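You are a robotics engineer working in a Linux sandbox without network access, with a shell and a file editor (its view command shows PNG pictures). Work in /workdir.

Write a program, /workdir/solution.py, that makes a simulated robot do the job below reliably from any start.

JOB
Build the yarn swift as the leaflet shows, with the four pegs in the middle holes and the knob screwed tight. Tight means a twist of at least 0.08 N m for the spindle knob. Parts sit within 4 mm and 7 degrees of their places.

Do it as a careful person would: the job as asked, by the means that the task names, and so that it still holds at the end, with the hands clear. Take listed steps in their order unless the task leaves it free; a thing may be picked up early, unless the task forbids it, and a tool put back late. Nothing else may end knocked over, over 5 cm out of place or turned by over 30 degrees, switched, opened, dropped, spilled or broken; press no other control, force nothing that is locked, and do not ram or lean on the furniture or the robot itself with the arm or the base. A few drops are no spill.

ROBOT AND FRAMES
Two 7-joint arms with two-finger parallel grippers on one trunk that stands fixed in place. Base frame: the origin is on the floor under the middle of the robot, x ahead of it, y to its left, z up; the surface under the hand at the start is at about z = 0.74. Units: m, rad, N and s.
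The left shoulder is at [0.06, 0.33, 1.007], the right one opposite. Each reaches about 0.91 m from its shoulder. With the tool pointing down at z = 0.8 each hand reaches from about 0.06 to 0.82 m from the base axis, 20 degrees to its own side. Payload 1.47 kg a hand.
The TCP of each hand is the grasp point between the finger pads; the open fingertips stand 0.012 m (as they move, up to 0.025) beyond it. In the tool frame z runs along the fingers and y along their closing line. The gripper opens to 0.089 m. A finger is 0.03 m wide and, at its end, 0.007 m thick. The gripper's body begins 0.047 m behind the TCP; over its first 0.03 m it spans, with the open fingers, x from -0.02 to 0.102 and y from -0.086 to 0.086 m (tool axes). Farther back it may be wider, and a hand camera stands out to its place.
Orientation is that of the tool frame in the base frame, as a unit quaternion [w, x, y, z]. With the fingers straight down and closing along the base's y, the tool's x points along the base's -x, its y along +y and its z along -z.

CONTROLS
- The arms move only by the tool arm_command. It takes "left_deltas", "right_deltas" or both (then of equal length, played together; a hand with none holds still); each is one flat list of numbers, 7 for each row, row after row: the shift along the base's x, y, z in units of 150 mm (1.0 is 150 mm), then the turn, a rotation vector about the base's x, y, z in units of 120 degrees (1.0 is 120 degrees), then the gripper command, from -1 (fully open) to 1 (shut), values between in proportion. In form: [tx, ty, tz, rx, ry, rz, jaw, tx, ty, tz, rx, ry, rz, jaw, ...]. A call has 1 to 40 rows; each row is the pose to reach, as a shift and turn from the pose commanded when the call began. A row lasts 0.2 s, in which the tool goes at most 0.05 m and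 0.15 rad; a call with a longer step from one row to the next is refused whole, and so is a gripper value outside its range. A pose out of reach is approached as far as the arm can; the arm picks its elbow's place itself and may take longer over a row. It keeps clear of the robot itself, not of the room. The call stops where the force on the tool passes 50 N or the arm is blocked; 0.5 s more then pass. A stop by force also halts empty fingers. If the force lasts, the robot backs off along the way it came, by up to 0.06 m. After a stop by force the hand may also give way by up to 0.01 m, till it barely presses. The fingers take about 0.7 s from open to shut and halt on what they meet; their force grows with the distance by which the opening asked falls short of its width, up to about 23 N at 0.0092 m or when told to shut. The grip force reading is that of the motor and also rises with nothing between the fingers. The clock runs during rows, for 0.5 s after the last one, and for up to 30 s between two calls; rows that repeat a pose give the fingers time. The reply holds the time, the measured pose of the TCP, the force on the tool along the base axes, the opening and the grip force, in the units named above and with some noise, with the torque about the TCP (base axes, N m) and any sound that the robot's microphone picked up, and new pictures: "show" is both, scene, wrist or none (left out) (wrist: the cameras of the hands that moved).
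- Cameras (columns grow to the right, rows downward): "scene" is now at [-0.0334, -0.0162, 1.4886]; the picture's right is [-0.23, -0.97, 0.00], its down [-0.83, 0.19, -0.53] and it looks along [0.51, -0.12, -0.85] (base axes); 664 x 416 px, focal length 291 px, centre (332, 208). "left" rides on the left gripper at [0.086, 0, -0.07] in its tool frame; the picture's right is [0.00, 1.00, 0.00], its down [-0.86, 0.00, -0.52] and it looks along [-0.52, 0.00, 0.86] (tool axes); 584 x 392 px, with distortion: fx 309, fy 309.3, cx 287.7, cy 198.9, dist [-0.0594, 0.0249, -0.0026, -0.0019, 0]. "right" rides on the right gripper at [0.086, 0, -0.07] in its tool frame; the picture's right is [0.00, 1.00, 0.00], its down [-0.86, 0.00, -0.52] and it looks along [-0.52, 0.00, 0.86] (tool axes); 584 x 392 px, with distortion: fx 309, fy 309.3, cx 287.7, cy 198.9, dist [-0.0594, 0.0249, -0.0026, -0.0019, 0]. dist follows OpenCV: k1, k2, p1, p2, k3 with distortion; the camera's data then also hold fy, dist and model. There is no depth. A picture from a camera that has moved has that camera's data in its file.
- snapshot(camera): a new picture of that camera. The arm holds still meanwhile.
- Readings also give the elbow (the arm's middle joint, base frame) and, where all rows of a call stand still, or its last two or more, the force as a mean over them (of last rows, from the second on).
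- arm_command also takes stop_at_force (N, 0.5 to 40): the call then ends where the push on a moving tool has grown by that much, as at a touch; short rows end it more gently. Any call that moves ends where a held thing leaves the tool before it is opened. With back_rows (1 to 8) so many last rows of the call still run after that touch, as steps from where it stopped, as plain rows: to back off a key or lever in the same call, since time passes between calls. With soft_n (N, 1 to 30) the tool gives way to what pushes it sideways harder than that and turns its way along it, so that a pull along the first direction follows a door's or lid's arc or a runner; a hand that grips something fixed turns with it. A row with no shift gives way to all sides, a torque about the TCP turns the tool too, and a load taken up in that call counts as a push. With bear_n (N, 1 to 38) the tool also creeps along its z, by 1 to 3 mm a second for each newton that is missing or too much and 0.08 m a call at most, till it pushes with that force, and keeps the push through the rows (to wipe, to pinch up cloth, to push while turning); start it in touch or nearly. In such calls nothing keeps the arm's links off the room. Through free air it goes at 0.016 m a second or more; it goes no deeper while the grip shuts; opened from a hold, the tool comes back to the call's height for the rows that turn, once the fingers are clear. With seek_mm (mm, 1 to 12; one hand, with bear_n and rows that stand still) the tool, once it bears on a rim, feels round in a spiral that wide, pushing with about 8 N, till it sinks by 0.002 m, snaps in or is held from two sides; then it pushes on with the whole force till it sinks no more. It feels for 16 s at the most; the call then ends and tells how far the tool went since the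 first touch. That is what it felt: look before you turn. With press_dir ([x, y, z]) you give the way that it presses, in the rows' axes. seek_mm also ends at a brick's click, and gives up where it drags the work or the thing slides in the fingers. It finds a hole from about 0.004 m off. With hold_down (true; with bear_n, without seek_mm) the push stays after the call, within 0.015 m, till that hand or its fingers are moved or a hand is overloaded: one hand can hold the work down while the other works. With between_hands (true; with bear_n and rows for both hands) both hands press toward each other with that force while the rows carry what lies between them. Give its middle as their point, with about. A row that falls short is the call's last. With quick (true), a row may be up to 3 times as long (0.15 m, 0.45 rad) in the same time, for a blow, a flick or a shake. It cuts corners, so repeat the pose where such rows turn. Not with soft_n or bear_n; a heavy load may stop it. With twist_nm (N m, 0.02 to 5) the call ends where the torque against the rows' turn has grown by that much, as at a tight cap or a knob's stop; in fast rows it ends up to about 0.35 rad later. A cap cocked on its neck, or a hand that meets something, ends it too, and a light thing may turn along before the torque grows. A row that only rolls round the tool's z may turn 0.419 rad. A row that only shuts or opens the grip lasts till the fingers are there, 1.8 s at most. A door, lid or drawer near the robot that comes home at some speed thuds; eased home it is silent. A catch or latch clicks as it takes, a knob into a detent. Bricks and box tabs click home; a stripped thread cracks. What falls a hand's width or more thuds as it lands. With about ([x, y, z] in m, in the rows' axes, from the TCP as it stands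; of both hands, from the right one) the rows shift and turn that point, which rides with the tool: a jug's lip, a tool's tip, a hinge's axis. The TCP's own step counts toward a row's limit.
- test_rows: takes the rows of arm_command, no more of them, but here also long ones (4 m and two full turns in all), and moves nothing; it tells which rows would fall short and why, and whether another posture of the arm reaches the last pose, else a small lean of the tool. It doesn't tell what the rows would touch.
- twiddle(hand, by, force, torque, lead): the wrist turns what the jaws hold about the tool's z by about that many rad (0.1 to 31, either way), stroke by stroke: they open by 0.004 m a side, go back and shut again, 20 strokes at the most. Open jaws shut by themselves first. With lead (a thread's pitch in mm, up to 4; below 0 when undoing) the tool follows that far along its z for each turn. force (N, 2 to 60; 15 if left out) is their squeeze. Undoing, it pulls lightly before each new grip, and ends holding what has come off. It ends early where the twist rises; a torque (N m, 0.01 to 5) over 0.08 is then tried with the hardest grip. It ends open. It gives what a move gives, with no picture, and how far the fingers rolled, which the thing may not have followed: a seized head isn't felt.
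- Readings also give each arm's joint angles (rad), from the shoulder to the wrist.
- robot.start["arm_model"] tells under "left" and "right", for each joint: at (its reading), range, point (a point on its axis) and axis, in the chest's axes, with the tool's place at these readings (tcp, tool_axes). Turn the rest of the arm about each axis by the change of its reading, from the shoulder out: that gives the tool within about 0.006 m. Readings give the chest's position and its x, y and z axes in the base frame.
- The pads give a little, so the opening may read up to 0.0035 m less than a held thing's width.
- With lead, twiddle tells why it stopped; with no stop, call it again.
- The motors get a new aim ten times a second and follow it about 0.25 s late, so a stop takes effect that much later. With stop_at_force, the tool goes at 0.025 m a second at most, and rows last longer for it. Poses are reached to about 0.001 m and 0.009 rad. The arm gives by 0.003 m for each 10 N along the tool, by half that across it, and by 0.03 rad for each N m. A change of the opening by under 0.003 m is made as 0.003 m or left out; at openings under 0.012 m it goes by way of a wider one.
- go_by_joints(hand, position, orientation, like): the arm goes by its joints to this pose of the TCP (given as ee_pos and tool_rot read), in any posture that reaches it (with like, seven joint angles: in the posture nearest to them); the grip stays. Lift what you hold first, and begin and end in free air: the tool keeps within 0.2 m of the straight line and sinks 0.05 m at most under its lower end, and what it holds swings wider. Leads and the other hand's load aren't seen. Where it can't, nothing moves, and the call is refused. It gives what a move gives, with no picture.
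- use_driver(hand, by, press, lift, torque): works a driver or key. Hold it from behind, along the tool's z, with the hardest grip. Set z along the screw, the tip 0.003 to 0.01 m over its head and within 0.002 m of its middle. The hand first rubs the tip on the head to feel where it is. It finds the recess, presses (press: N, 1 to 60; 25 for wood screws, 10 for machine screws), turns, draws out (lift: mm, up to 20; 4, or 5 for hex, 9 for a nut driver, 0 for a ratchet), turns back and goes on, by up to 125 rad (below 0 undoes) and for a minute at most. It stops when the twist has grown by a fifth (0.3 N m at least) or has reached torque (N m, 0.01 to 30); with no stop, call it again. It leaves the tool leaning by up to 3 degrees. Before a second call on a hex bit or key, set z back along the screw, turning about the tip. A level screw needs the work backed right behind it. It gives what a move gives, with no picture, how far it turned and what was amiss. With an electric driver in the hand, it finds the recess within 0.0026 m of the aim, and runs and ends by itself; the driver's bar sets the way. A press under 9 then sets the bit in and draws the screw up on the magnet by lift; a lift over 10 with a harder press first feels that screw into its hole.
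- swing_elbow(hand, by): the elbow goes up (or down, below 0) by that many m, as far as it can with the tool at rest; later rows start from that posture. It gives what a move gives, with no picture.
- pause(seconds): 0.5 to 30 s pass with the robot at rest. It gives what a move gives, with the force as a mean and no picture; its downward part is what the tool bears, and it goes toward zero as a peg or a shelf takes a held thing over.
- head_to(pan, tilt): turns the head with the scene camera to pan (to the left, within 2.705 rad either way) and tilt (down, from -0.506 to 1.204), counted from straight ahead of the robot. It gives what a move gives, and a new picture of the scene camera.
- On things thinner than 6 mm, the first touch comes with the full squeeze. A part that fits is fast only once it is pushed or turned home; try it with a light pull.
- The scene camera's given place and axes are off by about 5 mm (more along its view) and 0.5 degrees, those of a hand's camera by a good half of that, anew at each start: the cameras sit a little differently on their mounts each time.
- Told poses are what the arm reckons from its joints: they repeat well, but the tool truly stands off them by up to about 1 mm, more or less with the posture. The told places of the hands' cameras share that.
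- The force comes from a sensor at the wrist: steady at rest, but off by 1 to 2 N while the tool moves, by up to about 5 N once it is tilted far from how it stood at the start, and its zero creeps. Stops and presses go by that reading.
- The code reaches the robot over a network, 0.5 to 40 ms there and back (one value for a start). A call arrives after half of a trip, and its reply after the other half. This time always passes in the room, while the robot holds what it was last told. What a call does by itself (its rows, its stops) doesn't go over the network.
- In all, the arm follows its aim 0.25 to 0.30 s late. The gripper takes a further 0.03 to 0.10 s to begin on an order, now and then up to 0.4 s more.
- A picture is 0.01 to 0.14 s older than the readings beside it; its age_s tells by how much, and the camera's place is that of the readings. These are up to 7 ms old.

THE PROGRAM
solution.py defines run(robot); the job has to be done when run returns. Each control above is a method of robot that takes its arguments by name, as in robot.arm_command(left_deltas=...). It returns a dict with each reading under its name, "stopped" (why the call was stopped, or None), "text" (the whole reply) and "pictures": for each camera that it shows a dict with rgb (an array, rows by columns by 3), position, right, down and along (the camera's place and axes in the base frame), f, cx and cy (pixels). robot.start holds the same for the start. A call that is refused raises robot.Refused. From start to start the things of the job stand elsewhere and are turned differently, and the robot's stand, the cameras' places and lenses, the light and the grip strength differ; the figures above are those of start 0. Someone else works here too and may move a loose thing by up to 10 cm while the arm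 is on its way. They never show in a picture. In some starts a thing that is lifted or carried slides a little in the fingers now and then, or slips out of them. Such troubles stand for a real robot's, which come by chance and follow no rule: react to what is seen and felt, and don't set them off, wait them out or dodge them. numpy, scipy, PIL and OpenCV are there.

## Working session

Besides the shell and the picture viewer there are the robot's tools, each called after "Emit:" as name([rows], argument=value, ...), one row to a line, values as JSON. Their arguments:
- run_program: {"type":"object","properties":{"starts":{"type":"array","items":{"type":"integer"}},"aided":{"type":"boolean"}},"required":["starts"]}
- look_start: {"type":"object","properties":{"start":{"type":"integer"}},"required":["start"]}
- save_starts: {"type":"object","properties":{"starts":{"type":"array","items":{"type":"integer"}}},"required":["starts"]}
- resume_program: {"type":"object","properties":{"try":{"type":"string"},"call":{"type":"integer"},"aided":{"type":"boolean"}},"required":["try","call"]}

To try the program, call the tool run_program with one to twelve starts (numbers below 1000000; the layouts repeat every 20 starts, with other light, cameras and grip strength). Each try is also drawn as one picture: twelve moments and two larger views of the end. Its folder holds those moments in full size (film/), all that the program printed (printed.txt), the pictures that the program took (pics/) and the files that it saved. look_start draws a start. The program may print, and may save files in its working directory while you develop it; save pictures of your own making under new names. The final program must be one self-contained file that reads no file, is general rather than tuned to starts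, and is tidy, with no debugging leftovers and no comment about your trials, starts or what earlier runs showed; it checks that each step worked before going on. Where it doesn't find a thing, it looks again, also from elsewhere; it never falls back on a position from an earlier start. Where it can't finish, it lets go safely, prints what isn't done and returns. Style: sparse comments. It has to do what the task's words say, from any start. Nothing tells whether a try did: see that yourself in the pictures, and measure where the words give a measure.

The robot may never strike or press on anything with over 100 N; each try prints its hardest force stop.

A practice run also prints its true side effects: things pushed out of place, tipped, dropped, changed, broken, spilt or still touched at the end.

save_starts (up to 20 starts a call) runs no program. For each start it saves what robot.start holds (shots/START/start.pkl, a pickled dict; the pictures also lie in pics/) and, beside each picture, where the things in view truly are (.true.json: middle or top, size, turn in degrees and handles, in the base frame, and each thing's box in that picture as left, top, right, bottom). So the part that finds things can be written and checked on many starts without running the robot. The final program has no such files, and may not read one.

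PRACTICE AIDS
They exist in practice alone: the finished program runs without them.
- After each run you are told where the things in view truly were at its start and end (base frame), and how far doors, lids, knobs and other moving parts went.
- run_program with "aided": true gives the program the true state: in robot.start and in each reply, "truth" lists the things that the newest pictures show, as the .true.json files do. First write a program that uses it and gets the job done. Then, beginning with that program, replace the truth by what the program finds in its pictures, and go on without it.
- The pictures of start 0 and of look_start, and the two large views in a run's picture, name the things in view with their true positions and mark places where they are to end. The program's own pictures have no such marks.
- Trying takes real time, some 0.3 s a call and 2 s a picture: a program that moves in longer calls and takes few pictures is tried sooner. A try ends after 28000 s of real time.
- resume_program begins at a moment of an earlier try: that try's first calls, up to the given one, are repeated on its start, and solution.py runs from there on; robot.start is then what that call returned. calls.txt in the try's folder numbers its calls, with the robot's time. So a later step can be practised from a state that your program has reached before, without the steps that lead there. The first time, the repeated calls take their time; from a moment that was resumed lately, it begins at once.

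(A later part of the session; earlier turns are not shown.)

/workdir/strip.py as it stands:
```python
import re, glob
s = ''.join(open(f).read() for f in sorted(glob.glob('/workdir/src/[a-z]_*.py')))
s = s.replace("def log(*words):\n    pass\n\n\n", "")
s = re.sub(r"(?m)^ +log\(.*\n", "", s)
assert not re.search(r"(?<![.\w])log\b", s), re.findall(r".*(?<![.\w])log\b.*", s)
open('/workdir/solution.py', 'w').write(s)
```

```bash
cd /workdir && ls && wc -l src/*.py solution.py && cat mk.sh && ls runs | tail -30
```

```text
__pycache__
base.py
bench.py
dbg.py
dev.py
e1.py
e10.py
e11.py
e12.py
e13.py
e14.py
e15.py
e16.py
e17.py
e2.py
e3.py
e4.py
e5.py
e6.py
e7.py
e8.py
e9.py
ed.py
final_034.py
inj.py
lg.sh
mk.sh
mont.py
off.py
offjob.py
pics
plot.py
runs
shots
solution.py
sp.py
src
src_012
src_013
src_027
src_031
src_034
src_035
src_040
src_pre1
src_pre3
start0
strip.py
t1.py
t10.py
t11.py
t12.py
t12b.py
t13.py
t14.py
t15.py
t16.py
t17.py
t18.py
t19.py
t2.py
t20.py
t21.py
t22.py
t23.py
t24.py
t25.py
t26.py
t27.py
t28.py
t29.py
t3.py
t30.py
t31.py
t32.py
t33.py
t34.py
t35.py
t36.py
t37.py
t4.py
t5.py
t6.py
t7.py
t8.py
t9.py
unused.py
v
x1.py
x2.py
x3.py
x4.py
x5.py
x6.py
x7.py
x8.py
x9.py
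    88 src/a_geom.py
   166 src/b_shapes.py
   188 src/c_fit.py
   182 src/d_find.py
   175 src/e_hand.py
    91 src/f_room.py
   303 src/g_scene.py
   317 src/h_plan.py
   597 src/i_job.py
  2192 solution.py
  4299 total
cd /workdir
if [ "$1" = final ]; then python3 strip.py; else cat src/[a-z]_*.py dbg.py $1 > solution.py; fi
python3 -m py_compile solution.py
037_start17
037_start2
037_start3
037_start4
037_start5
037_start7
037_start9
038_start10
038_start11
038_start12
038_start14
038_start15
038_start16
038_start2
038_start6
039_start10
039_start18
039_start19
040_start136
040_start137
040_start138
040_start139
040_start140
040_start141
040_start142
040_start143
040_start144
040_start145
040_start146
040_start147
```

```bash
cd /workdir && cat lg.sh && for s in 136 137 138 139 140 141 142 143 144 145 146 147; do echo "== $s"; grep -i -E "twist|tight" runs/040_start$s/log.txt | tail -3; cat runs/040_start$s/printed.txt | tail -3; done
```

```text
grep -v "track.* 0\.[789]\|track.* 1.00\| hold .* 0\.[789][0-9]* \[\| miss \|s knob \[\| twist \| site \| head \[" runs/$1/log.txt | cut -c1-170
== 136
#278 502s twist 0.107 [418.2  37.5 825.1]
#282 505s twist 0.123 [418.4  37.5 825. ]
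#286 509s twist 0.13 [418.4  37.5 825. ]
#77 put the ring on: the ring slipped out of the fingers
#383 The yarn swift is built.
== 137
#155 260s step screw the knob tight
#259 461s twist 0.12 [540.5 -75.5 825. ]
#263 465s twist 0.137 [540.9 -75.1 825. ]
#298 set a peg: the peg slipped out of the fingers
#376 The yarn swift is built.
== 138
#164 276s step screw the knob tight
#268 478s twist 0.113 [552.  -61.8 823.5]
#272 482s twist 0.13 [552.1 -61.8 823.5]
#365 The yarn swift is built.
== 139
#251 482s twist 0.093 [545.7 -54.2 825.3]
#255 486s twist 0.11 [546.  -54.1 825.2]
#259 490s twist 0.127 [546.2 -53.5 825.1]
#296 set a peg: the peg slipped out of the fingers
#373 The yarn swift is built.
== 140
#273 492s twist 0.12 [400.3 -56.6 826.1]
#277 496s twist 0.123 [400.4 -56.2 826. ]
#281 500s twist 0.13 [400.6 -56.  825.9]
#407 The yarn swift is built.
== 141
#255 466s twist 0.087 [526.3   0.4 824. ]
#259 470s twist 0.12 [526.2   0.5 823.9]
#263 474s twist 0.127 [526.5   0.8 823.9]
#357 The yarn swift is built.
== 142
#281 498s twist 0.123 [511.3 -10.2 825.9]
#285 502s twist 0.123 [511.2 -10.2 825.9]
#289 505s twist 0.133 [511.2 -10.2 825.9]
#383 The yarn swift is built.
== 143
#276 497s twist 0.113 [444.  -34.7 825.3]
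#280 501s twist 0.12 [444.3 -34.1 825.2]
#284 505s twist 0.13 [444.4 -34.2 825.2]
#377 The yarn swift is built.
== 144
#272 484s twist 0.113 [405.7  68.1 823.6]
#276 488s twist 0.113 [405.9  68.3 823.8]
#280 492s twist 0.16 [406.3  68.6 823.7]
#373 The yarn swift is built.
== 145
#267 478s twist 0.093 [442.   -9.  824.3]
#271 482s twist 0.1 [442.2  -9.  824.2]
#275 486s twist 0.127 [442.1  -9.  824.1]
#369 The yarn swift is built.
== 146
#271 485s twist 0.12 [529.4 -80.1 824.5]
#275 489s twist 0.123 [529.5 -80.1 824.5]
#279 493s twist 0.133 [529.6 -80.  824.5]
#372 The yarn swift is built.
== 147
#275 504s twist 0.103 [419.1  79.1 824. ]
#279 508s twist 0.12 [419.1  79.  824. ]
#283 512s twist 0.133 [419.1  79.1 824. ]
#378 The yarn swift is built.
```

```bash
cd /workdir && cat src/a_geom.py src/b_shapes.py src/c_fit.py
```

```text
"""Builds the yarn swift: crossed feet, spacer ring, crossed arms, knob, and a peg in each middle hole."""
from collections import Counter, namedtuple
from contextlib import suppress
from itertools import combinations, product

import cv2
import numpy as np
from scipy.spatial.transform import Rotation

TABLE = 0.74
UP = np.array([0.0, 0.0, 1.0])
DOWN = np.diag([-1.0, 1.0, -1.0])


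# ---------------------------------------------------------------- geometry

def turn(vector):
    return cv2.Rodrigues(np.asarray(vector, float))[0]


def turn_vector(matrix):
    return Rotation.from_matrix(matrix).as_rotvec()


def pose(place, rotation=None):
    T = np.eye(4)
    T[:3, 3] = place
    if rotation is not None:
        T[:3, :3] = rotation
    return T


def flat(x, y, z, yaw=0.0):
    return pose([x, y, z], turn(UP * yaw))


def downward(x, y, z, yaw):
    return pose([x, y, z], turn(UP * yaw) @ DOWN)


def tilted(angle):
    return pose([0, 0, 0], turn([0, angle, 0]))


def inverse(T):
    return np.linalg.inv(T)


def apply(T, points):
    return np.asarray(points, float) @ T[:3, :3].T + T[:3, 3]


def shifted(T, shift):
    return pose(T[:3, 3] + shift, T[:3, :3])


def at_height(T, z):
    return shifted(T, UP * (z - T[2, 3]))


def on_table(T):
    return flat(*T[:2, 3], TABLE, yaw_of(T))


def yaw_of(T):
    return np.arctan2(-T[0, 1], T[1, 1])


def lean_of(T):
    return np.arccos(np.clip(abs(T[2, 2]), 0, 1))


def wrap(angle, period=2 * np.pi):
    return (angle + period / 2) % period - period / 2


def unit(v):
    return v / np.maximum(np.linalg.norm(v, axis=-1, keepdims=True), 1e-12)


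def apart(A, B):
    return np.linalg.norm(A[:2, 3] - B[:2, 3])


def cheapest(options):
    """The option whose first item, its cost, is least."""
    return min(options, key=lambda option: option[0])


# ---------------------------------------------------------------- shapes

CREASE, OUTLINE, HOLE = 0, 1, 2


class Shape:
    """Edges to look for in pictures, and solids that hide them. The origin is the middle of the underside."""

    def __init__(self):
        self.rows, self.boxes, self.drums, self.flanks = [], [], [], []

    def edge(self, point, along, face_a, face_b, depth_a=1.0, depth_b=1.0, kind=0):
        self.rows.append(np.r_[point, along, face_a, face_b, depth_a, depth_b, kind])

    def line(self, a, b, *faces):
        a, b = np.array(a, float), np.array(b, float)
        count = max(2, int(np.linalg.norm(b - a) / 0.004))
        for t in (np.arange(count) + 0.75) / (count + 0.5):
            self.edge(a + (b - a) * t, unit(b - a), *faces)

    def circle(self, x, z, radius, face_a, face_b, kind):
        count = int(np.clip(radius * 3200, 16, 56))
        for angle in np.arange(count) * 2 * np.pi / count:
            out = np.array([np.cos(angle), np.sin(angle), 0])
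            self.edge([x, 0, z] + out * radius, np.cross(UP, out),
                      out * face_a[0] + UP * face_a[1], out * face_b[0] + UP * face_b[1], kind=kind)

    def hole(self, x, z, radius, facing=1):
        self.circle(x, z, radius, (0, facing), (0, facing), HOLE)
        return self

    def turned(self, profile):
        """A round body from its (radius, z) profile, bottom to top."""
        profile = np.array(profile, float)
        steps = unit(np.diff(profile, axis=0))
        normals = [(0, -1)] + [(s[1], -s[0]) for s in steps] + [(0, 1)]
        for i, (radius, z) in enumerate(profile):
            self.circle(0, z, radius, normals[i], normals[i + 1], OUTLINE)
        for (r0, z0), (r1, z1) in zip(profile, profile[1:]):
            self.drums.append((z0, z1, min(r0, r1)))
            if z1 - z0 > 0.005:
                self.flanks.append((r0, z0, r1, z1))
        return self

    def block(self, x0, x1, width, z0, z1):
        self.boxes.append((np.array([x0, -width / 2, z0]), np.array([x1, width / 2, z1])))

    def edges(self, eye):
        """Points, tangents and kinds of the edges that face a camera at eye."""
        rows = np.array(self.rows)
        sight = eye - rows[:, :3]
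        square = (sight ** 2).sum(1)
        seen = [(sight * rows[:, 6 + 3 * i:9 + 3 * i]).sum(1) * rows[:, 12 + i] / square for i in (0, 1)]
        thin = [(s > -0.001) & (s < 0.011) for s in seen]
        outline = (seen[0] > 0) != (seen[1] > 0)
        keep = (np.maximum(*seen) > 0) & (outline | (rows[:, 14] != OUTLINE))
        keep &= (rows[:, 14] != CREASE) | ~(thin[0] | thin[1])
        keep &= (rows[:, 14] != HOLE) | (seen[0] * np.sqrt(square) > 0.35)
        points, tangents = [rows[keep, :3]], [rows[keep, 3:6]]
        kinds = [np.where(outline, OUTLINE, rows[:, 14])[keep]]
        reach, bearing = np.hypot(*eye[:2]), np.arctan2(eye[1], eye[0])
        for r0, z0, r1, z1 in self.flanks:
            cosine = (r0 + (r1 - r0) * (eye[2] - z0) / (z1 - z0)) / max(reach, 1e-6)
            if abs(cosine) < 0.95:
                count = max(3, int((z1 - z0) / 0.002))
                t = ((np.arange(count) + 0.5) / count)[:, None]
                for angle in (bearing - np.arccos(cosine), bearing + np.arccos(cosine)):
                    out = np.array([np.cos(angle), np.sin(angle), 0])
                    a, b = out * r0 + UP * z0, out * r1 + UP * z1
                    points.append(a + (b - a) * t)
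                    tangents.append(np.tile(unit(b - a), (count, 1)))
                    kinds.append(np.full(count, OUTLINE))
        return np.vstack(points), np.vstack(tangents), np.concatenate(kinds)

    def hulls(self):
        """The corners of each convex solid."""
        ring = np.array([[np.cos(a), np.sin(a), 0] for a in np.arange(12) * np.pi / 6])
        hulls = [np.array(np.meshgrid(*zip(low, high))).reshape(3, -1).T for low, high in self.boxes]
        return hulls + [np.vstack([ring * r + UP * z0, ring * r + UP * z1]) for z0, z1, r in self.drums]

    def hides(self, points, eye, grow):
        """Which points lie behind the solids, grown by a margin."""
        ray = eye - points
        ray = np.where(np.abs(ray) < 1e-9, 1e-9, ray)
        hidden = np.zeros(len(points), bool)
        for low, high in self.boxes:
            a, b = (low - grow - points) / ray, (high + grow - points) / ray
            hidden |= np.maximum(np.minimum(a, b).max(1), 0) < np.minimum(np.maximum(a, b).min(1), 1)
        for z0, z1, radius in self.drums:
            a, b = (z0 - grow - points[:, 2]) / ray[:, 2], (z1 + grow - points[:, 2]) / ray[:, 2]
            first, last = np.maximum(np.minimum(a, b), 0), np.minimum(np.maximum(a, b), 1)
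            t = np.clip(-(points[:, :2] * ray[:, :2]).sum(1) / (ray[:, :2] ** 2).sum(1), first, last)
            near = np.linalg.norm(points[:, :2] + ray[:, :2] * t[:, None], axis=1)
            hidden |= (first < last) & (near < radius + grow)
        return hidden


def plank(length, width, height, notch=0.0, notch_up=True, holes=(), bore=0.0):
    """A bar with a half-lap notch in its middle."""
    shape = Shape()
    X, Y, Z = np.eye(3)
    l, w, n, half = length / 2, width / 2, notch / 2, height / 2
    cut, whole, way = (height, 0.0, Z) if notch_up else (0.0, height, -Z)
    for s in (-1, 1):
        shape.block(*sorted((s * n, s * l)), width, 0, height)
        shape.line([-l, s * w, whole], [l, s * w, whole], -way, s * Y, width, height)
        for z, face in ((cut, way), (whole, -way)):
            shape.line([s * l, -w, z], [s * l, w, z], face, s * X, length, height)
        for t in (-1, 1):
            shape.line([s * n, t * w, cut], [s * l, t * w, cut], way, t * Y, width, height)
            shape.line([s * l, t * w, 0], [s * l, t * w, height], s * X, t * Y, width, length)
        if notch:
            shape.line([s * n, -w, cut], [s * n, w, cut], way, -s * X, length, half)
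            shape.line([-n, s * w, half], [n, s * w, half], way, s * Y, width, half)
    shape.block(-n - 0.001, n + 0.001, width, *sorted((whole, half)))
    for x, radius in holes:
        shape.hole(x, height, radius).hole(x, 0, radius, -1)
    if bore:
        shape.hole(0, half if notch_up else height, bore).hole(0, 0 if notch_up else half, bore, -1)
    return shape


FOOT, ARM = (0.22, 0.036, 0.018), (0.32, 0.030, 0.016)
RING_HEIGHT, KNOB_HEIGHT, PEG_LENGTH, TENON, SPINDLE = 0.020, 0.022, 0.090, 0.015, 0.0648
HOLDER, HOLDER_PITCH, MIDDLE_HOLE, THREAD = (0.096, 0.096, 0.022), 0.056, 0.11, 0.009
ARM_HOLES = [(s * x, 0.00475) for x in (0.08, MIDDLE_HOLE, 0.14) for s in (-1, 1)]
SHAPES = {
    'spindle foot': plank(*FOOT, notch=0.0392).hole(0, SPINDLE, 0.003),
    'cross foot': plank(*FOOT, notch=0.0392, notch_up=False, bore=0.00455),
    'ring': Shape().turned([(0.0213, 0), (0.023, 0.0018), (0.023, 0.0182),
                            (0.0213, RING_HEIGHT)]).hole(0, 0.0195, 0.0047),
    'lower arm': plank(*ARM, notch=0.0326, holes=ARM_HOLES, bore=0.0045),
    'upper arm': plank(*ARM, notch=0.0326, notch_up=False, holes=ARM_HOLES, bore=0.0045),
    'knob': Shape().turned([(0.009, 0), (0.015, 0.005), (0.015, 0.018), (0.011, KNOB_HEIGHT)]).hole(0, 0, 0.004, -1),
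    'holder': plank(*HOLDER),
    'peg': Shape().turned([(0.0034, 0), (0.0043, 0.0015), (0.0043, TENON - 1e-5), (0.0079, TENON),
                           (0.0068, 0.085), (0.0045, PEG_LENGTH)]),
}
SHAPES['spindle foot'].drums.append((0.009, SPINDLE, 0.004))
# length of a round part, and how it lies on its side: the height of its axis at the bottom end, and its slope
ROUND = {'ring': (RING_HEIGHT, 0.023, 0.0), 'knob': (KNOB_HEIGHT, 0.015, 0.0), 'peg': (PEG_LENGTH, 0.0081, 0.016)}
SQUAT = ('ring', 'knob')
FEET, ARMS = ('spindle foot', 'cross foot'), ('lower arm', 'upper arm')
BARS = FEET + ARMS


def on_side(name, spot):
    """The pose of a round part that lies along the x axis of a spot."""
    length, height, slope = ROUND[name]
    return spot @ pose([-length / 2, 0, height], turn([0, np.pi / 2 + slope, 0]))


def upturned(name, spot):
    return spot @ pose([0, 0, ROUND[name][0]], DOWN)


def size_of(name):
    return FOOT if name in FEET else ARM


def rolled(name, quarters):
    """The pose of a bar that lies along the x axis, rolled over by so many quarter turns."""
    _, width, height = size_of(name)
    return pose(UP * (height, width)[quarters % 2] / 2, turn([quarters * np.pi / 2, 0, 0])) @ pose(-UP * height / 2)


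# ---------------------------------------------------------------- cameras and edge fitting

class Body:
    def __init__(self, shape, T, name=''):
        self.shape, self.T, self.name = shape, T, name

    @property
    def middle(self):
        return apply(self.T, UP * (ROUND[self.name][0] / 2 if self.name in ROUND else 0.01))

    @property
    def upright(self):
        return self.T[2, 2] > (0.85 if self.name in ROUND else 0.7)

    @property
    def lying(self):
        """A bar's pose along the x axis, on the face that is now down."""
        return rolled(self.name, round(np.arctan2(*self.T[2, 1:3]) / (np.pi / 2)))

    def tumbles(self, T):
        """The poses that a bar has when it lies on its other faces, there where T has it."""
        spot = T @ inverse(part(self.name, T).lying)
        return [spot @ rolled(self.name, quarters) for quarters in range(4)]


def part(name, T):
    return Body(SHAPES[name], T, name)


def carry(bodies, motion):
    for body in bodies:
        body.T = motion @ body.T


class Mount:
    """How a camera truly sits, against its told place."""
    SPREAD = [0.003] * 3 + [0.006] * 3

    def __init__(self):
        self.T, self.sure = np.eye(4), False


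class View:
    """A picture with its camera; fingers hide part of it."""

    def __init__(self, picture, mount, fingers=()):
        self.rgb = np.asarray(picture['rgb'])
        u, _, v = np.linalg.svd(np.array([picture['right'], picture['down'], picture['along']], float).T)
        self.told, self.mount, self.fingers = pose(picture['position'], u @ v), mount, list(fingers)
        self.focal = np.array([picture['f'], picture.get('fy', picture['f'])], float)
        self.centre = np.array([picture['cx'], picture['cy']], float)
        self.dist = np.array(picture.get('dist', np.zeros(5)), float)
        self.size = np.array(self.rgb.shape[1::-1])
        self.smooth = cv2.GaussianBlur(self.rgb.astype(np.float32), (0, 0), 0.7)
        self.tones = self.smooth @ np.float32([[0.33, 1.4, -0.5], [0.33, -1.4, -0.5], [0.33, 0, 1.0]])

    @property
    def T(self):
        return self.told @ self.mount.T

    def project(self, points):
        local = apply(inverse(self.T), points)
        depth = np.maximum(local[..., 2], 1e-3)
        x, y = local[..., 0] / depth, local[..., 1] / depth
        k1, k2, p1, p2, k3 = self.dist
        r = np.minimum(x * x + y * y, 2.0)
        radial = 1 + r * (k1 + r * (k2 + r * k3))
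        bent = np.stack([x * radial + 2 * p1 * x * y + p2 * (r + 2 * np.minimum(x * x, 2)),
                         y * radial + 2 * p2 * x * y + p1 * (r + 2 * np.minimum(y * y, 2))], -1)
        return np.clip(bent * self.focal + self.centre, -2e4, 2e4)

    def sight(self, pixels, z):
        """The points at height z that show at these pixels."""
        bent = np.reshape((pixels - self.centre) / self.focal, (-1, 1, 2))
        local = cv2.undistortPoints(bent, np.eye(3), self.dist)[:, 0]
        rays = np.c_[local, np.ones(len(local))] @ self.T[:3, :3].T
        return self.T[:3, 3] + rays * ((z - self.T[2, 3]) / np.minimum(rays[:, 2], -1e-3))[:, None]

    def inside(self, pixels, margin=0):
        return ((pixels >= margin) & (pixels <= self.size - 1 - margin)).all(-1)

    def silhouettes(self, bodies, grow=0):
        mask = np.zeros(self.rgb.shape[:2], np.uint8)
        for body in bodies:
            for hull in body.shape.hulls():
                cv2.fillConvexPoly(mask, cv2.convexHull(np.int32(self.project(apply(body.T, hull)).round())), 1)
        return cv2.dilate(mask, np.ones((2 * grow + 1, 2 * grow + 1), np.uint8)) > 0

    def shows(self, place, others):
        """Whether a place lies well inside the picture, and not behind the fingers or the other bodies."""
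        return self.inside(self.project(place), 30) and not any(
            body.shape.hides(apply(inverse(body.T), [place]), apply(inverse(body.T), self.T[:3, 3]), 0.002)[0]
            for body in [*others, *self.fingers])

    def edges(self, body, others):
        """The body's visible edge points, with their pixels and picture normals."""
        eye = self.T[:3, 3]
        points, tangents, kinds = body.shape.edges(apply(inverse(body.T), eye))
        points, tangents = apply(body.T, points), tangents @ body.T[:3, :3].T
        pixels = self.project(points)
        along = self.project(points + tangents * 1e-4) - pixels
        keep = self.inside(pixels, 5)
        for other in {body, *others, *self.fingers}:
            back, test = inverse(other.T), keep & (kinds != HOLE) if other is body else keep
            grow = -0.0003 if other is body else 0.0005
            keep[test] = ~other.shape.hides(apply(back, points[test]), apply(back, eye), grow)
        along = unit(along[keep])
        return points[keep], pixels[keep], np.stack([-along[:, 1], along[:, 0]], 1)

    def search(self, pixels, normals, reach):
        """Offset along each normal to the picture's edge, and that edge's contrast."""
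        steps = np.arange(-reach - 1.5, reach + 1.6, 0.5)
        along = normals[:, ::-1] * [1, -1]
        profile = 0
        for side in (-1.0, 0.0, 1.0):
            grid = np.float32((pixels + along * side)[:, None] + normals[:, None] * steps[:, None])
            profile = profile + cv2.remap(self.tones, grid, None, cv2.INTER_CUBIC, borderMode=cv2.BORDER_REPLICATE) / 3
        slope = np.linalg.norm(profile[:, 4:] - profile[:, :-4], axis=2)
        left, middle, right, steps = slope[:, :-2], slope[:, 1:-1], slope[:, 2:], steps[3:-3]
        merit = np.where((middle >= left) & (middle > right), middle, 0) / (1 + (steps / reach) ** 2)
        i, best = np.arange(len(pixels)), merit.argmax(1)
        left, middle, right = left[i, best], middle[i, best], right[i, best]
        offset = steps[best] + 0.25 * np.clip((right - left) / np.maximum(2 * middle - left - right, 1e-6), -1, 1)
        return offset, np.where(merit[i, best] > 0, middle, 0)

    def measure(self, body, others, reach):
        """Per edge point: its place, how its pixel moves with it, offset to the picture's edge, weight."""
        points, pixels, normals = self.edges(body, others)
        if len(points) == 0:
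            return np.zeros((0, 3)), np.zeros((0, 3)), np.zeros(0), np.zeros(0)
        offset, contrast = self.search(pixels, normals, reach)
        slope = np.stack([((self.project(points + e * 1e-5) - pixels) * normals).sum(1) / 1e-5 for e in np.eye(3)], 1)
        return points, slope, offset, np.clip((contrast - 5) / 25, 0, 1)


class Group:
    """Bodies that move as one; spread tells how far they may shift along and turn about the frame's axes."""

    def __init__(self, bodies, spread, frame=None):
        self.bodies, self.spread = list(bodies), np.array(spread, float)
        self.anchor = inverse(bodies[0].T) @ (pose(bodies[0].T[:3, 3]) if frame is None else frame)

    @property
    def frame(self):
        return self.bodies[0].T @ self.anchor


def leverage(frame, points, slope):
    return np.hstack([slope @ frame[:3, :3], np.cross(points - frame[:3, 3], slope) @ frame[:3, :3]])


def fit(views, groups, others=(), reaches=(6, 4, 2.5, 2, 2), with_mount=False):
    """Moves the groups, and the camera's mount if asked, till the edges lie on those of the pictures."""
    bodies = list(dict.fromkeys(body for group in groups for body in group.bodies))
    spread = np.concatenate([group.spread for group in groups] + [Mount.SPREAD if with_mount else np.zeros(6)])
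    moved = np.zeros(len(spread))
    for reach in reaches:
        rows, offsets, weights = [], [], []
        for view in views:
            for body in bodies:
                points, slope, offset, weight = view.measure(body, [*bodies, *others], reach)
                columns = [leverage(group.frame, points, slope) * (body in group.bodies) for group in groups]
                rows.append(np.hstack(columns + [-leverage(view.T, points, slope)]) * spread)
                offsets.append(offset)
                weights.append(weight)
        J, offset, weight = np.vstack(rows), np.concatenate(offsets), np.concatenate(weights)
        step = np.zeros(len(spread))
        for scale in np.geomspace(reach, max(0.5, reach / 5), 6):
            w = weight / (1 + ((offset - J @ step) / scale) ** 2) ** 2
            step = np.linalg.solve(J.T @ (J * w[:, None]) + np.eye(len(spread)), J.T @ (w * offset) - moved)
        moved += step
        changes = [pose(d[:3], turn(d[3:])) for d in (step * spread).reshape(-1, 6)]
        for group, change in zip(groups, changes):
            carry(group.bodies, group.frame @ change @ inverse(group.frame))
        views[0].mount.T = views[0].mount.T @ changes[-1]


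def agreement(view, bodies, others=()):
    """The share of edge points that lie on edges of the picture, in the level direction that is borne out worst."""
    measured = [view.measure(body, [*bodies, *others], 2.5) for body in bodies]
    slope, offset, weight = (np.concatenate([m[i] for m in measured]) for i in (1, 2, 3))
    found = (np.abs(offset) < np.maximum(1.2, 0.0007 * np.linalg.norm(slope, axis=1))) & (weight > 0.04)
    level = unit(slope[:, :2])
    headings = yaw_of(bodies[0].T) + np.array([0, np.pi / 2])
    shares = (level @ np.array([np.cos(headings), np.sin(headings)])) ** 2
    return float((found @ shares / (shares.sum(0) + 1.5)).min())
```

```bash
cd /workdir && cat src/d_find.py src/e_hand.py src/f_room.py
```

```text
# ---------------------------------------------------------------- finding things by colour and outline

CELL = 0.0025
GRID_X, GRID_Y = np.meshgrid(np.arange(0.05, 1.05, CELL), np.arange(-0.85, 0.75, CELL), indexing='ij')
CORNER = np.array([GRID_X[0, 0], GRID_Y[0, 0]])
# colour, length, width (0 for a disc) and the height at which the outline is sought
LOOKS = {
    'spindle foot': ('dark', 0.22, 0.036, 0.010), 'cross foot': ('dark', 0.22, 0.036, 0.010),
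    'lower arm': ('light', 0.32, 0.030, 0.009), 'upper arm': ('light', 0.32, 0.030, 0.009),
    'ring': ('teal', 0.046, 0, 0.010), 'knob': ('pink', 0.030, 0, 0.011),
    'holder': ('holder', 0.096, 0.096, 0.014), 'peg': ('dark', 0.086, 0.014, 0.008),
}


def cell_of(points):
    index = np.int32(((np.asarray(points)[..., :2] - CORNER) / CELL).round())
    return np.clip(index[..., 0], 0, GRID_X.shape[0] - 1), np.clip(index[..., 1], 0, GRID_X.shape[1] - 1)


def ramp(value, zero, one):
    return np.clip((value - zero) / (one - zero), 0, 1)


def colours(view):
    """How much each pixel looks like each material, judged against the table: the greenest large area."""
    if not hasattr(view, 'colours'):
        levels = np.log(view.smooth + 8)
        red, blue, light = levels[..., 0] - levels[..., 1], levels[..., 2] - levels[..., 1], levels.mean(2)
        redness = np.where((red > -0.38) & (blue < -0.02) & (light > 3.9), red, 9)
        green = redness < np.percentile(redness, 2) + 0.09
        red, blue = red - np.median(red[green]), blue - np.median(blue[green])
        glare = ramp(view.smooth[..., 1], 235, 252)
        table = ramp(np.hypot(red, blue), 0.13, 0.07) * (light > 3.3)
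        small = [cv2.resize(np.float32(a), None, fx=0.125, fy=0.125, interpolation=cv2.INTER_AREA)
                 for a in (table * light, table)]
        total, count = (cv2.GaussianBlur(a, (0, 0), 5) + 1e-3 * a.mean() + 1e-9 for a in small)
        light = light - cv2.resize(total / count, tuple(view.size))
        wood = ramp(red, 0.14, 0.26) * ramp(blue, 0.14, 0.06)
        pale = ramp(light - 1.2 * (blue + 0.17), -0.5, -0.15)
        view.colours = {'table': table, 'glare': glare, 'light': wood * pale, 'dark': wood * (1 - pale),
                        'holder': wood * (0.6 + 0.4 * pale) * ramp(blue, -0.03, -0.10),
                        'teal': ramp(red, -0.15, -0.32), 'pink': ramp(red, 0.2, 0.35) * ramp(blue, 0.10, 0.2)}
    return view.colours


def set_true(view, bodies, reach=12):
    """Fits a camera's mount to known bodies: first so that they cover no bare table, then by their edges."""
    covered = np.float32(view.silhouettes(bodies))[reach:-reach, reach:-reach]
    bare = cv2.matchTemplate(np.float32(colours(view)['table']), covered, cv2.TM_CCORR)
    right, down = (np.array(cv2.minMaxLoc(bare)[2]) - reach) / view.focal
    view.mount.T = view.mount.T @ pose([0, 0, 0], turn([down, -right, 0]))
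    fit([view], [Group(bodies, np.zeros(6))], reaches=(5, 4, 3, 2, 2), with_mount=True)


def from_above(view, images, z, window=np.s_[:, :]):
    """Picture-sized images, laid onto the level plane at z."""
    x, y = GRID_X[window], GRID_Y[window]
    pixels = np.float32(view.project(np.dstack([x, y, np.full(x.shape, z)])))
    return [cv2.remap(np.float32(image), pixels, None, cv2.INTER_LINEAR) for image in images]


def stencil(length, width, yaw):
    """Weights for the inside of an outline and for a band round it."""
    half = int((np.hypot(length, width) / 2 + 0.03) / CELL)
    x, y = np.mgrid[-half:half + 1, -half:half + 1] * CELL
    along = np.abs(x * np.cos(yaw) + y * np.sin(yaw)) - length / 2
    across = np.abs(y * np.cos(yaw) - x * np.sin(yaw)) - width / 2
    out = np.maximum(along, across) if width else np.hypot(x, y) - length / 2
    weight = 1 + 2.0 * (along > -0.02) * (length > 2 * width > 0)
    inner, band = ramp(out, 0.002, -0.004) * weight, ramp(out, 0.002, 0.008) * (out < 0.018) * weight
    return np.float32(inner / inner.sum()), np.float32(band / band.sum())


def candidates(view, name, known=(), near=None, radius=0.18, z=TABLE, count=3):
    """Likely (score, pose) of a part lying at height z, best first; known bodies are left out of the picture."""
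    colour, length, width, height = LOOKS[name]
    window = np.s_[:, :]
    if near is not None:
        span = radius + length / 2 + 0.03
        (i0, i1), (j0, j1) = cell_of([near[:2] - span, near[:2] + span])
        window = np.s_[i0:i1 + 1, j0:j1 + 1]
    seen = ~view.silhouettes([*known, *view.fingers], 1)
    own, table = colours(view)[colour], colours(view)['table']
    evidence = [seen * (1.5 * own - 0.5), seen * (0.3 + 0.7 * table - 1.3 * own)]
    inner, outer = from_above(view, evidence, z + height, window)
    yaws = np.arange(0, np.pi / 2 if length == width else np.pi, 0.05 if length > 0.1 else 0.08) if width else [0.0]
    best, best_yaw = np.full(inner.shape, -9.0), np.zeros(inner.shape)
    for yaw in yaws:
        fill, band = (cv2.filter2D(image, -1, kernel, borderType=cv2.BORDER_CONSTANT)
                      for image, kernel in zip((inner, outer), stencil(length, width, yaw)))
        score = np.minimum(fill, (fill + band) / 2)
        best_yaw[score > best] = yaw
        best = np.maximum(best, score)
    x, y, found = GRID_X[window], GRID_Y[window], []
    if near is not None:
        best[np.hypot(x - near[0], y - near[1]) > radius] = -9
    for _ in range(count):
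        at = np.unravel_index(best.argmax(), best.shape)
        if best[at] < 0.3:
            break
        T = flat(x[at], y[at], z, best_yaw[at])
        found.append((float(best[at]), T))
        local = apply(inverse(T), np.dstack([x, y, 0 * x]))
        best[(np.abs(local[..., 0]) < length * 0.7) & (np.abs(local[..., 1]) < (width or length) * 0.8)] = -9
    return found


class Paint:
    """Where a picture shows a part's colour, apart from the other things."""

    def __init__(self, view, name, others):
        self.view, self.name, self.own = view, name, colours(view)[LOOKS[name][0]]
        alike = [other for other in others if LOOKS[other.name][0] == LOOKS[name][0]]
        self.open, self.unlike = (~view.silhouettes([*bodies, *view.fingers], 2) for bodies in (others, alike))

    def patches(self):
        """The pixels at the two ends of each patch."""
        ends = {}
        for mask in (self.open, self.unlike):
            mask = np.uint8(mask & (self.own > 0.5))
            mask = cv2.morphologyEx(mask, cv2.MORPH_OPEN, np.ones((2, 2), np.uint8), anchor=(0, 0))
            _, labels, stats, _ = cv2.connectedComponentsWithStats(mask)
            for k in np.flatnonzero(stats[1:, cv2.CC_STAT_AREA] > 14 / (self.view.T[2, 3] - TABLE) ** 2) + 1:
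                pixels = np.argwhere(labels == k)[:, ::-1]
                middle = pixels.mean(0)
                axis = np.linalg.svd(pixels - middle, full_matrices=False)[2][0]
                along = (pixels - middle) @ axis
                ends[tuple(middle.round())] = middle + np.outer([along.min(), along.max()], axis)
        return list(ends.values())

    def likeness(self, T):
        """How well the colour fills the part's outline at a pose, and ends there."""
        inner, rim, outer = (self.view.silhouettes([part(self.name, T)], grow) for grow in (0, 2, 7))
        shown, band = inner & self.unlike & (self.open | (self.own > 0.5)), outer & ~rim & self.open
        return self.own[shown].sum() / (shown.sum() + 0.1 * inner.sum() + 1) - self.own[band].sum() / (band.sum() + 1)


def rests(view, name, ends):
    """Poses in which a fallen part would show as a patch with these ends, of which one may be hidden."""
    length = PEG_LENGTH if name == 'peg' else LOOKS[name][1]
    half = LOOKS[name][3] * UP
    for z in TABLE + half[2] + np.array([0.0, 0.02, 0.054]):
        if name in SQUAT:
            spot = pose(view.sight(ends, z).mean(0) - half)
            yield from (spot, *(on_side(name, spot @ flat(0, 0, 0, a * np.pi / 5)) for a in range(10)))
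            if name == 'knob':
                yield upturned(name, spot)
            continue
        for pixels, rise in product((ends, ends[::-1]), (0.0, 0.02, -0.02, 0.05, -0.05)):
            a, b = view.sight(pixels, np.array([z, z + rise]))
            along = unit(b - a)
            across = unit(np.cross(UP, along))
            spot = pose(a + along * length / 2, np.c_[along, across, np.cross(along, across)]) @ pose(-half)
            if b[2] > TABLE and name == 'peg':
                yield from (on_side(name, spot), on_side(name, spot @ flat(0, 0, 0, np.pi)))
                if not rise:
                    yield pose(a - half)
            elif b[2] > TABLE:
                yield spot


def right_way_round(view, body):
    """Whether the end of a knob that faces the camera shows the bore just when it should."""
    facing = unit(view.T[:3, 3] - body.middle) @ body.T[:3, 2]
    if body.name != 'knob' or abs(facing) < 0.55:
        return True
    end = UP * KNOB_HEIGHT * (facing > 0)
    spots = [end + turn(UP * a)[:, 0] * r for r in (0.001, 0.008) for a in np.arange(8) * np.pi / 4]
    pixels = np.float32(view.project(apply(body.T, spots))).reshape(2, 8, 2)
    middle, rim = np.median(cv2.remap(view.smooth, pixels, None, cv2.INTER_LINEAR)[..., 0], axis=1)
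    return (middle < 0.7 * rim) == (facing < 0)


def notch_shows(view, body):
    """How sharply the brightness changes along a bar's top, round the ends of its notch."""
    height = body.shape.boxes[0][1][2]
    x, y = np.meshgrid(np.arange(-0.036, 0.0361, 0.001), np.linspace(-0.010, 0.010, 9))
    pixels = np.float32(view.project(apply(body.T, np.dstack([x, y, np.full(x.shape, height)]))))
    light = np.log(cv2.remap(view.tones[..., 0].copy(), pixels, None, cv2.INTER_LINEAR) + 8).mean(0)
    return float(np.abs(light[4:] - light[:-4])[np.abs(x[0, 2:-2]) > 0.012].mean())


# ---------------------------------------------------------------- arms

def finger_reach(opening):
    """How far the fingertips stand beyond the TCP."""
    return 0.025 - 0.013 * (opening / 0.089) ** 3


def fingers_at(opening):
    """The solids of the fingers, as they hide things from the hand's camera."""
    shape, half, tip = Shape(), opening / 2, finger_reach(opening)
    for s in (-1, 1):
        for x, inner, outer, z0, z1 in ((0.0165, 0.0, 0.008, tip - 0.045, tip),
                                        (0.0105, 0.0, 0.014, tip - 0.060, tip - 0.007),
                                        (0.0190, 0.002, 0.040, tip - 0.085, tip - 0.044)):
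            y0, y1 = sorted((s * (half + inner), s * (half + outer)))
            shape.boxes.append((np.array([-x, y0, z0]), np.array([x, y1, z1])))
    return shape


def gripper_points(opening):
    """Points on the outside of the gripper, its camera and the wrist, in the tool frame."""
    half, tip = opening / 2, finger_reach(opening)
    side = [(half, tip), (half + 0.007, tip), (half + 0.013, tip - 0.008), (half + 0.014, -0.01),
            (half + 0.026, -0.025), (0.05 + half * 0.4, -0.035), (0.068 + half * 0.4, -0.047)]
    points = [(x, s * y, z) for y, z in side for s in (-1, 1) for x in (-0.015, -0.005, 0.005, 0.015)]
    points += [(x, y, -0.047) for x in np.arange(-0.02, 0.021, 0.01) for y in np.arange(-0.04, 0.041, 0.01)]
    points += [(x, y, -0.047) for x in np.linspace(0.03, 0.102, 8) for y in (-0.02, -0.007, 0.007, 0.02)]
    points += [(0.108, y, z) for y in (-0.02, 0.02) for z in (-0.07, -0.1)]
    wrist = ((0.04, -0.077), (0.052, -0.11), (0.06, -0.16), (0.07, -0.22))
    points += [(r * np.cos(a), r * np.sin(a), z) for r, z in wrist for a in np.arange(20) * np.pi / 10]
    return np.array(points)


class Hand:
    def __init__(self, robot, side):
        self.robot, self.side = robot, side
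        self.sign = 1 if side == 'left' else -1
        self.model = {key: np.array(value) for key, value in robot.start['arm_model'][side].items()}
        self.chest = pose(robot.start['chest position'], np.array(robot.start['chest axes']).T)
        self.shoulder = apply(self.chest, self.model['point'][0])
        self.rest = downward(0.30, self.sign * 0.48, 1.03, np.pi)
        self.mount, self.view = Mount(), None
        # the held part, its pose in the tool frame, and its pose before the camera when it was last known to sit fast
        self.held = self.hold = self.taken = None
        self.width = 0.0
        # poses that the arm fell short of, and grasps that were tried
        self.missed, self.tried = [], []
        self.note(robot.start)
        self.jaw = float(np.clip(1 - 2 * self.opening / 0.0888, -1, 1))

    def note(self, reply):
        w, x, y, z = reply[self.side + '_tool_rot']
        self.T = pose(reply[self.side + '_ee_pos'], Rotation.from_quat([x, y, z, w]).as_matrix())
        self.joints = np.array(reply[self.side + '_joint angles'])
        self.opening = reply[self.side + '_opening']
        if self.held:
            self.held.T = self.T @ self.hold
        return reply

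    def forward(self, joints):
        """The tool's pose and its Jacobian at these joint angles."""
        T, axes, points = self.chest, [], []
        for angle, axis, point in zip(joints - self.model['at'], self.model['axis'], self.model['point']):
            axes.append(T[:3, :3] @ axis)
            points.append(apply(T, point))
            T = T @ pose(point, turn(axis * angle)) @ pose(-point)
        T = T @ pose(self.model['tcp'], self.model['tool_axes'].T)
        return T, np.hstack([np.cross(axes, T[:3, 3] - points), axes]).T

    def bearing(self, T):
        return np.arctan2(T[1, 3] - self.shoulder[1], T[0, 3] - self.shoulder[0])

    def wrist(self, T):
        """The last joint's turn, about the vertical, with the elbow up."""
        return wrap(yaw_of(T) - self.bearing(T) - np.pi)

    def slack(self, T):
        """How far a pose lies inside the arm's reach, in m; below 0 it is out of reach."""
        flange = T[:3, 3] - 0.247 * T[:3, 2] - self.shoulder
        out = np.hypot(*flange[:2])
        span = np.hypot(out - 0.076 * abs(T[2, 2]), flange[2] - 0.076 * (T[:2, 2] @ flange[:2]) / out)
        wrist, across = 2.8 - 0.8 * lean_of(T) - abs(self.wrist(T)), 1.35 + self.sign * np.arctan2(flange[1], flange[0])
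        missed = [np.linalg.norm((T - M)[:3] * [0.1, 0.1, 0.1, 1]) - 0.04 for M in self.missed]
        outward = T[:2, 2] @ flange[:2] / out
        return min(0.648 - span, out - 0.17, 0.2 * wrist, 0.4 * across, 0.2 * (0.5 - outward), *missed)

    def repeats(self, grasp):
        return sum(np.abs((grasp - T)[:3] * [0.01, 0.01, 0.01, 1]).max() < 0.005 for T in self.tried)

    def posture(self, T):
        """Joint angles for a pose with the elbow up, or None."""
        joints = np.array([-self.sign * self.bearing(T), 0, 0, 2.0, 0, 1.1, self.sign * self.wrist(T)])
        for _ in range(40):
            now, J = self.forward(joints)
            miss = np.r_[T[:3, 3] - now[:3, 3], turn_vector(T[:3, :3] @ now[:3, :3].T)]
            if np.abs(miss).max() < 3e-4:
                low, high = self.model['range'].T
                return joints if ((joints > low + 0.05) & (joints < high - 0.05)).all() else None
            J[:, 2] = 0
            joints = joints + np.clip(J.T @ np.linalg.solve(J @ J.T + 1e-4 * np.eye(6), miss), -0.4, 0.4)
        return None

    def line(self, start, end, step):
        """Poses from start to end, turning the way that keeps the wrist off its stop."""
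        swing = wrap(self.bearing(end) - self.bearing(start)) + self.wrist(end) - self.wrist(start)
        swing *= max(abs(start[2, 1]), abs(end[2, 1])) < 0.5
        lean = turn_vector(start[:3, :3].T @ turn(-UP * swing) @ end[:3, :3])
        shift = end[:3, 3] - start[:3, 3]
        count = int(max(np.linalg.norm(shift) / step, (abs(swing) + np.linalg.norm(lean)) / 0.14)) + 1
        return [pose(start[:3, 3] + shift * t, turn(UP * swing * t) @ start[:3, :3] @ turn(lean * t))
                for t in np.arange(1, count + 1) / count]

    def play(self, shifts, turns, **options):
        """One call; tells whether it was stopped."""
        rows = np.c_[np.array(shifts) / 0.15, np.array(turns) / np.radians(120), np.full(len(turns), self.jaw)]
        reply = self.robot.arm_command(**{self.side + '_deltas': rows.ravel().tolist()}, **options)
        return bool(self.note(reply)['stopped'])

    def follow(self, poses, **options):
        while poses:
            count = 1
            while count < min(len(poses), 40) and np.trace(poses[count][:3, :3] @ self.T[:3, :3].T) > -0.9:
                count += 1
            if self.play([T[:3, 3] - self.T[:3, 3] for T in poses[:count]],
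                         [turn_vector(T[:3, :3] @ self.T[:3, :3].T) for T in poses[:count]], **options):
                return True
            poses = poses[count:]
        return False

    def roll(self, angle, step=0.145, **options):
        """Turns the tool on the spot, clockwise as seen from above."""
        count = int(np.ceil(angle / step - 1e-6))
        return self.play(np.zeros((count, 3)), np.outer(np.arange(1, count + 1) * angle / count, -UP), **options)

    def move(self, *targets, step=0.04, rest=1, **options):
        poses = [self.T]
        for target in targets:
            poses += self.line(poses[-1], target, step)
        return self.follow(poses[1:] + poses[-1:] * rest, **options)

    def circle(self, centre):
        """Spirals out and in with a light push, so that a load that rests on a rim finds its way in."""
        spiral = [turn(UP * 8 * np.pi * t)[:, 0] * 0.0014 * np.sin(np.pi * t) - UP * (0.0005 + 0.0015 * t)
                  for t in np.arange(1, 37) / 36]
        self.follow([shifted(centre, shift) for shift in spiral], stop_at_force=8)

    def grip(self, opening):
        self.jaw = float(np.clip(1 - 2 * opening / 0.089, -1, 1))
        self.move(rest=2)

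    def twist(self):
        """The torque on the resting tool about the vertical."""
        return np.mean([self.note(self.robot.pause(seconds=0.5))[self.side + '_ft_torque'][2] for _ in range(3)])

    def twisted(self):
        return max(abs(self.joints[2]), abs(self.joints[4])) > 0.6

    def look(self):
        picture = self.robot.snapshot(camera=self.side)['pictures'][self.side]
        self.view = View(picture, self.mount, [Body(fingers_at(self.opening), self.T)])
        return self.view

    def straighten(self, T):
        """Goes to a pose in free air, in the posture with the elbow up."""
        joints = self.posture(T)
        if joints is None:
            return
        x, y, z, w = Rotation.from_matrix(T[:3, :3]).as_quat().tolist()
        try:
            self.note(self.robot.go_by_joints(hand=self.side, position=T[:3, 3].tolist(), orientation=[w, x, y, z],
                                              like=joints.tolist()))
        except self.robot.Refused:
            self.note(self.robot.swing_elbow(hand=self.side, by=0.3))


# ---------------------------------------------------------------- free space

def distance_map(mask):
    return cv2.distanceTransform(np.uint8(~mask), cv2.DIST_L2, 5) * CELL


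def underside(body):
    """Points on a part's outside, in its own frame, for keeping it clear of things."""
    if body.shape.boxes:
        length, width, height = size_of(body.name)
        return np.array(list(product(np.linspace(-0.5, 0.5, 29) * length, (-width / 2, 0, width / 2), (0, height))))
    return np.vstack(body.shape.hulls() + [np.outer(np.linspace(0, body.shape.drums[-1][1], 8), UP)])


class Room:
    """The table's top, the leaning leaflets and the other things on it, as the head camera shows them."""
    CLUTTER_HEIGHT, LEAFLET_SLOPE = 0.04, np.radians(58)

    def __init__(self, view, known):
        shown = colours(view)
        green, glare, parts = (a > 0.5 for a in from_above(
            view, [shown['table'], shown['glare'], view.silhouettes(known, 3)], TABLE))
        opened = cv2.morphologyEx(np.uint8(green | parts), cv2.MORPH_OPEN, np.ones((5, 5), np.uint8))
        _, labels, stats, _ = cv2.connectedComponentsWithStats(opened)
        main = (labels == 1 + stats[1:, cv2.CC_STAT_AREA].argmax()) & green
        corners = cv2.boxPoints(cv2.minAreaRect(cv2.findNonZero(np.uint8(main))))
        top = cv2.fillConvexPoly(np.zeros(green.shape, np.uint8), np.int32(corners.round()), 1) > 0
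        self.to_edge, self.front = distance_map(~top), GRID_X[top].min()
        other = (self.to_edge > 0.012) & ~green & ~parts
        large = cv2.morphologyEx(np.uint8(other), cv2.MORPH_OPEN, np.ones((17, 41), np.uint8))
        _, labels = cv2.connectedComponents(large)
        rear = GRID_X[top].max() - 0.05
        leaflets = np.isin(labels, labels[(large > 0) & (GRID_X > rear)])
        front = np.where(leaflets, GRID_X, rear + 0.15).min(0)
        self.leaflet_front = cv2.erode(front[None], np.ones((1, 21), np.uint8))[0]
        clutter = np.uint8(other & ~glare & (GRID_X < self.leaflet_front))
        solid = cv2.morphologyEx(clutter, cv2.MORPH_OPEN, np.ones((3, 3), np.uint8))
        self.to_clutter = distance_map(np.where(distance_map(parts) < 0.02, solid, clutter) > 0)

    def is_table(self, place):
        i, j = cell_of(place)
        return self.to_edge[i, j] > 0.008 and place[0] < self.leaflet_front[j] + 0.01

    def is_taken(self, place):
        return self.to_clutter[cell_of(place)] < 0.006

    def tour(self):
        """Places from which hand cameras see the whole table."""
        rows = ((0.3, 0.1, 0.28), (0.05, 0.28, 0.1), (-0.2, 0.1, 0.3), (-0.42, 0.3, 0.1))
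        return [np.array([self.front + x, y, TABLE]) for y, *ahead in rows for x in ahead]

    def meeting(self):
        """The place over the table where the hands pass a part."""
        return max(self.front + 0.12, 0.38), 0.0, TABLE + 0.22

    def gap_map(self, bodies, height=0.0):
        """A map of the distance from the nearest thing that reaches up to a height."""
        mask = np.zeros(GRID_X.shape, np.uint8)
        for hull in (apply(body.T, hull) for body in bodies for hull in body.shape.hulls()):
            if hull[:, 2].max() > TABLE + height:
                cv2.fillConvexPoly(mask, cv2.convexHull(np.stack(cell_of(hull)[::-1], 1)), 1)
        level = np.dstack([GRID_X, GRID_Y, np.full(mask.shape, TABLE + height)])
        return np.minimum(distance_map(mask > 0), self.gaps(level, []))

    def gaps(self, points, bodies):
        """Each point's distance from the nearest thing; all things count as reaching down to the table."""
        i, j = cell_of(points)
        height = points[..., 2] - TABLE
        gap = np.hypot(self.to_clutter[i, j], np.maximum(height - self.CLUTTER_HEIGHT, 0))
        slope = self.LEAFLET_SLOPE
        leaflet = (self.leaflet_front[j] - points[..., 0]) * np.sin(slope) + height * np.cos(slope)
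        gap = np.minimum(gap, np.maximum(leaflet, height - 0.27))
        for body in bodies:
            local = apply(inverse(body.T), points)
            if body.T[2, 2] < 0.9:
                hull = np.vstack(body.shape.hulls())
                low, high = hull.min(0), hull.max(0)
                out = np.maximum(np.maximum(low - local, local - high), 0)
                gap = np.minimum(gap, np.linalg.norm(out, axis=-1))
                continue
            for low, high in body.shape.boxes:
                out = np.maximum(local - high, [1, 1, 0] * (low - local) - UP)
                gap = np.minimum(gap, np.linalg.norm(np.maximum(out, 0), axis=-1) + np.minimum(out.max(-1), 0))
            if body.shape.drums:
                out = np.hypot(local[..., 0], local[..., 1]) - max(r for _, _, r in body.shape.drums)
                over = local[..., 2] - body.shape.drums[-1][1]
                inside = np.minimum(np.maximum(out, over), 0)
                gap = np.minimum(gap, np.hypot(np.maximum(out, 0), np.maximum(over, 0)) + inside)
        return gap
```

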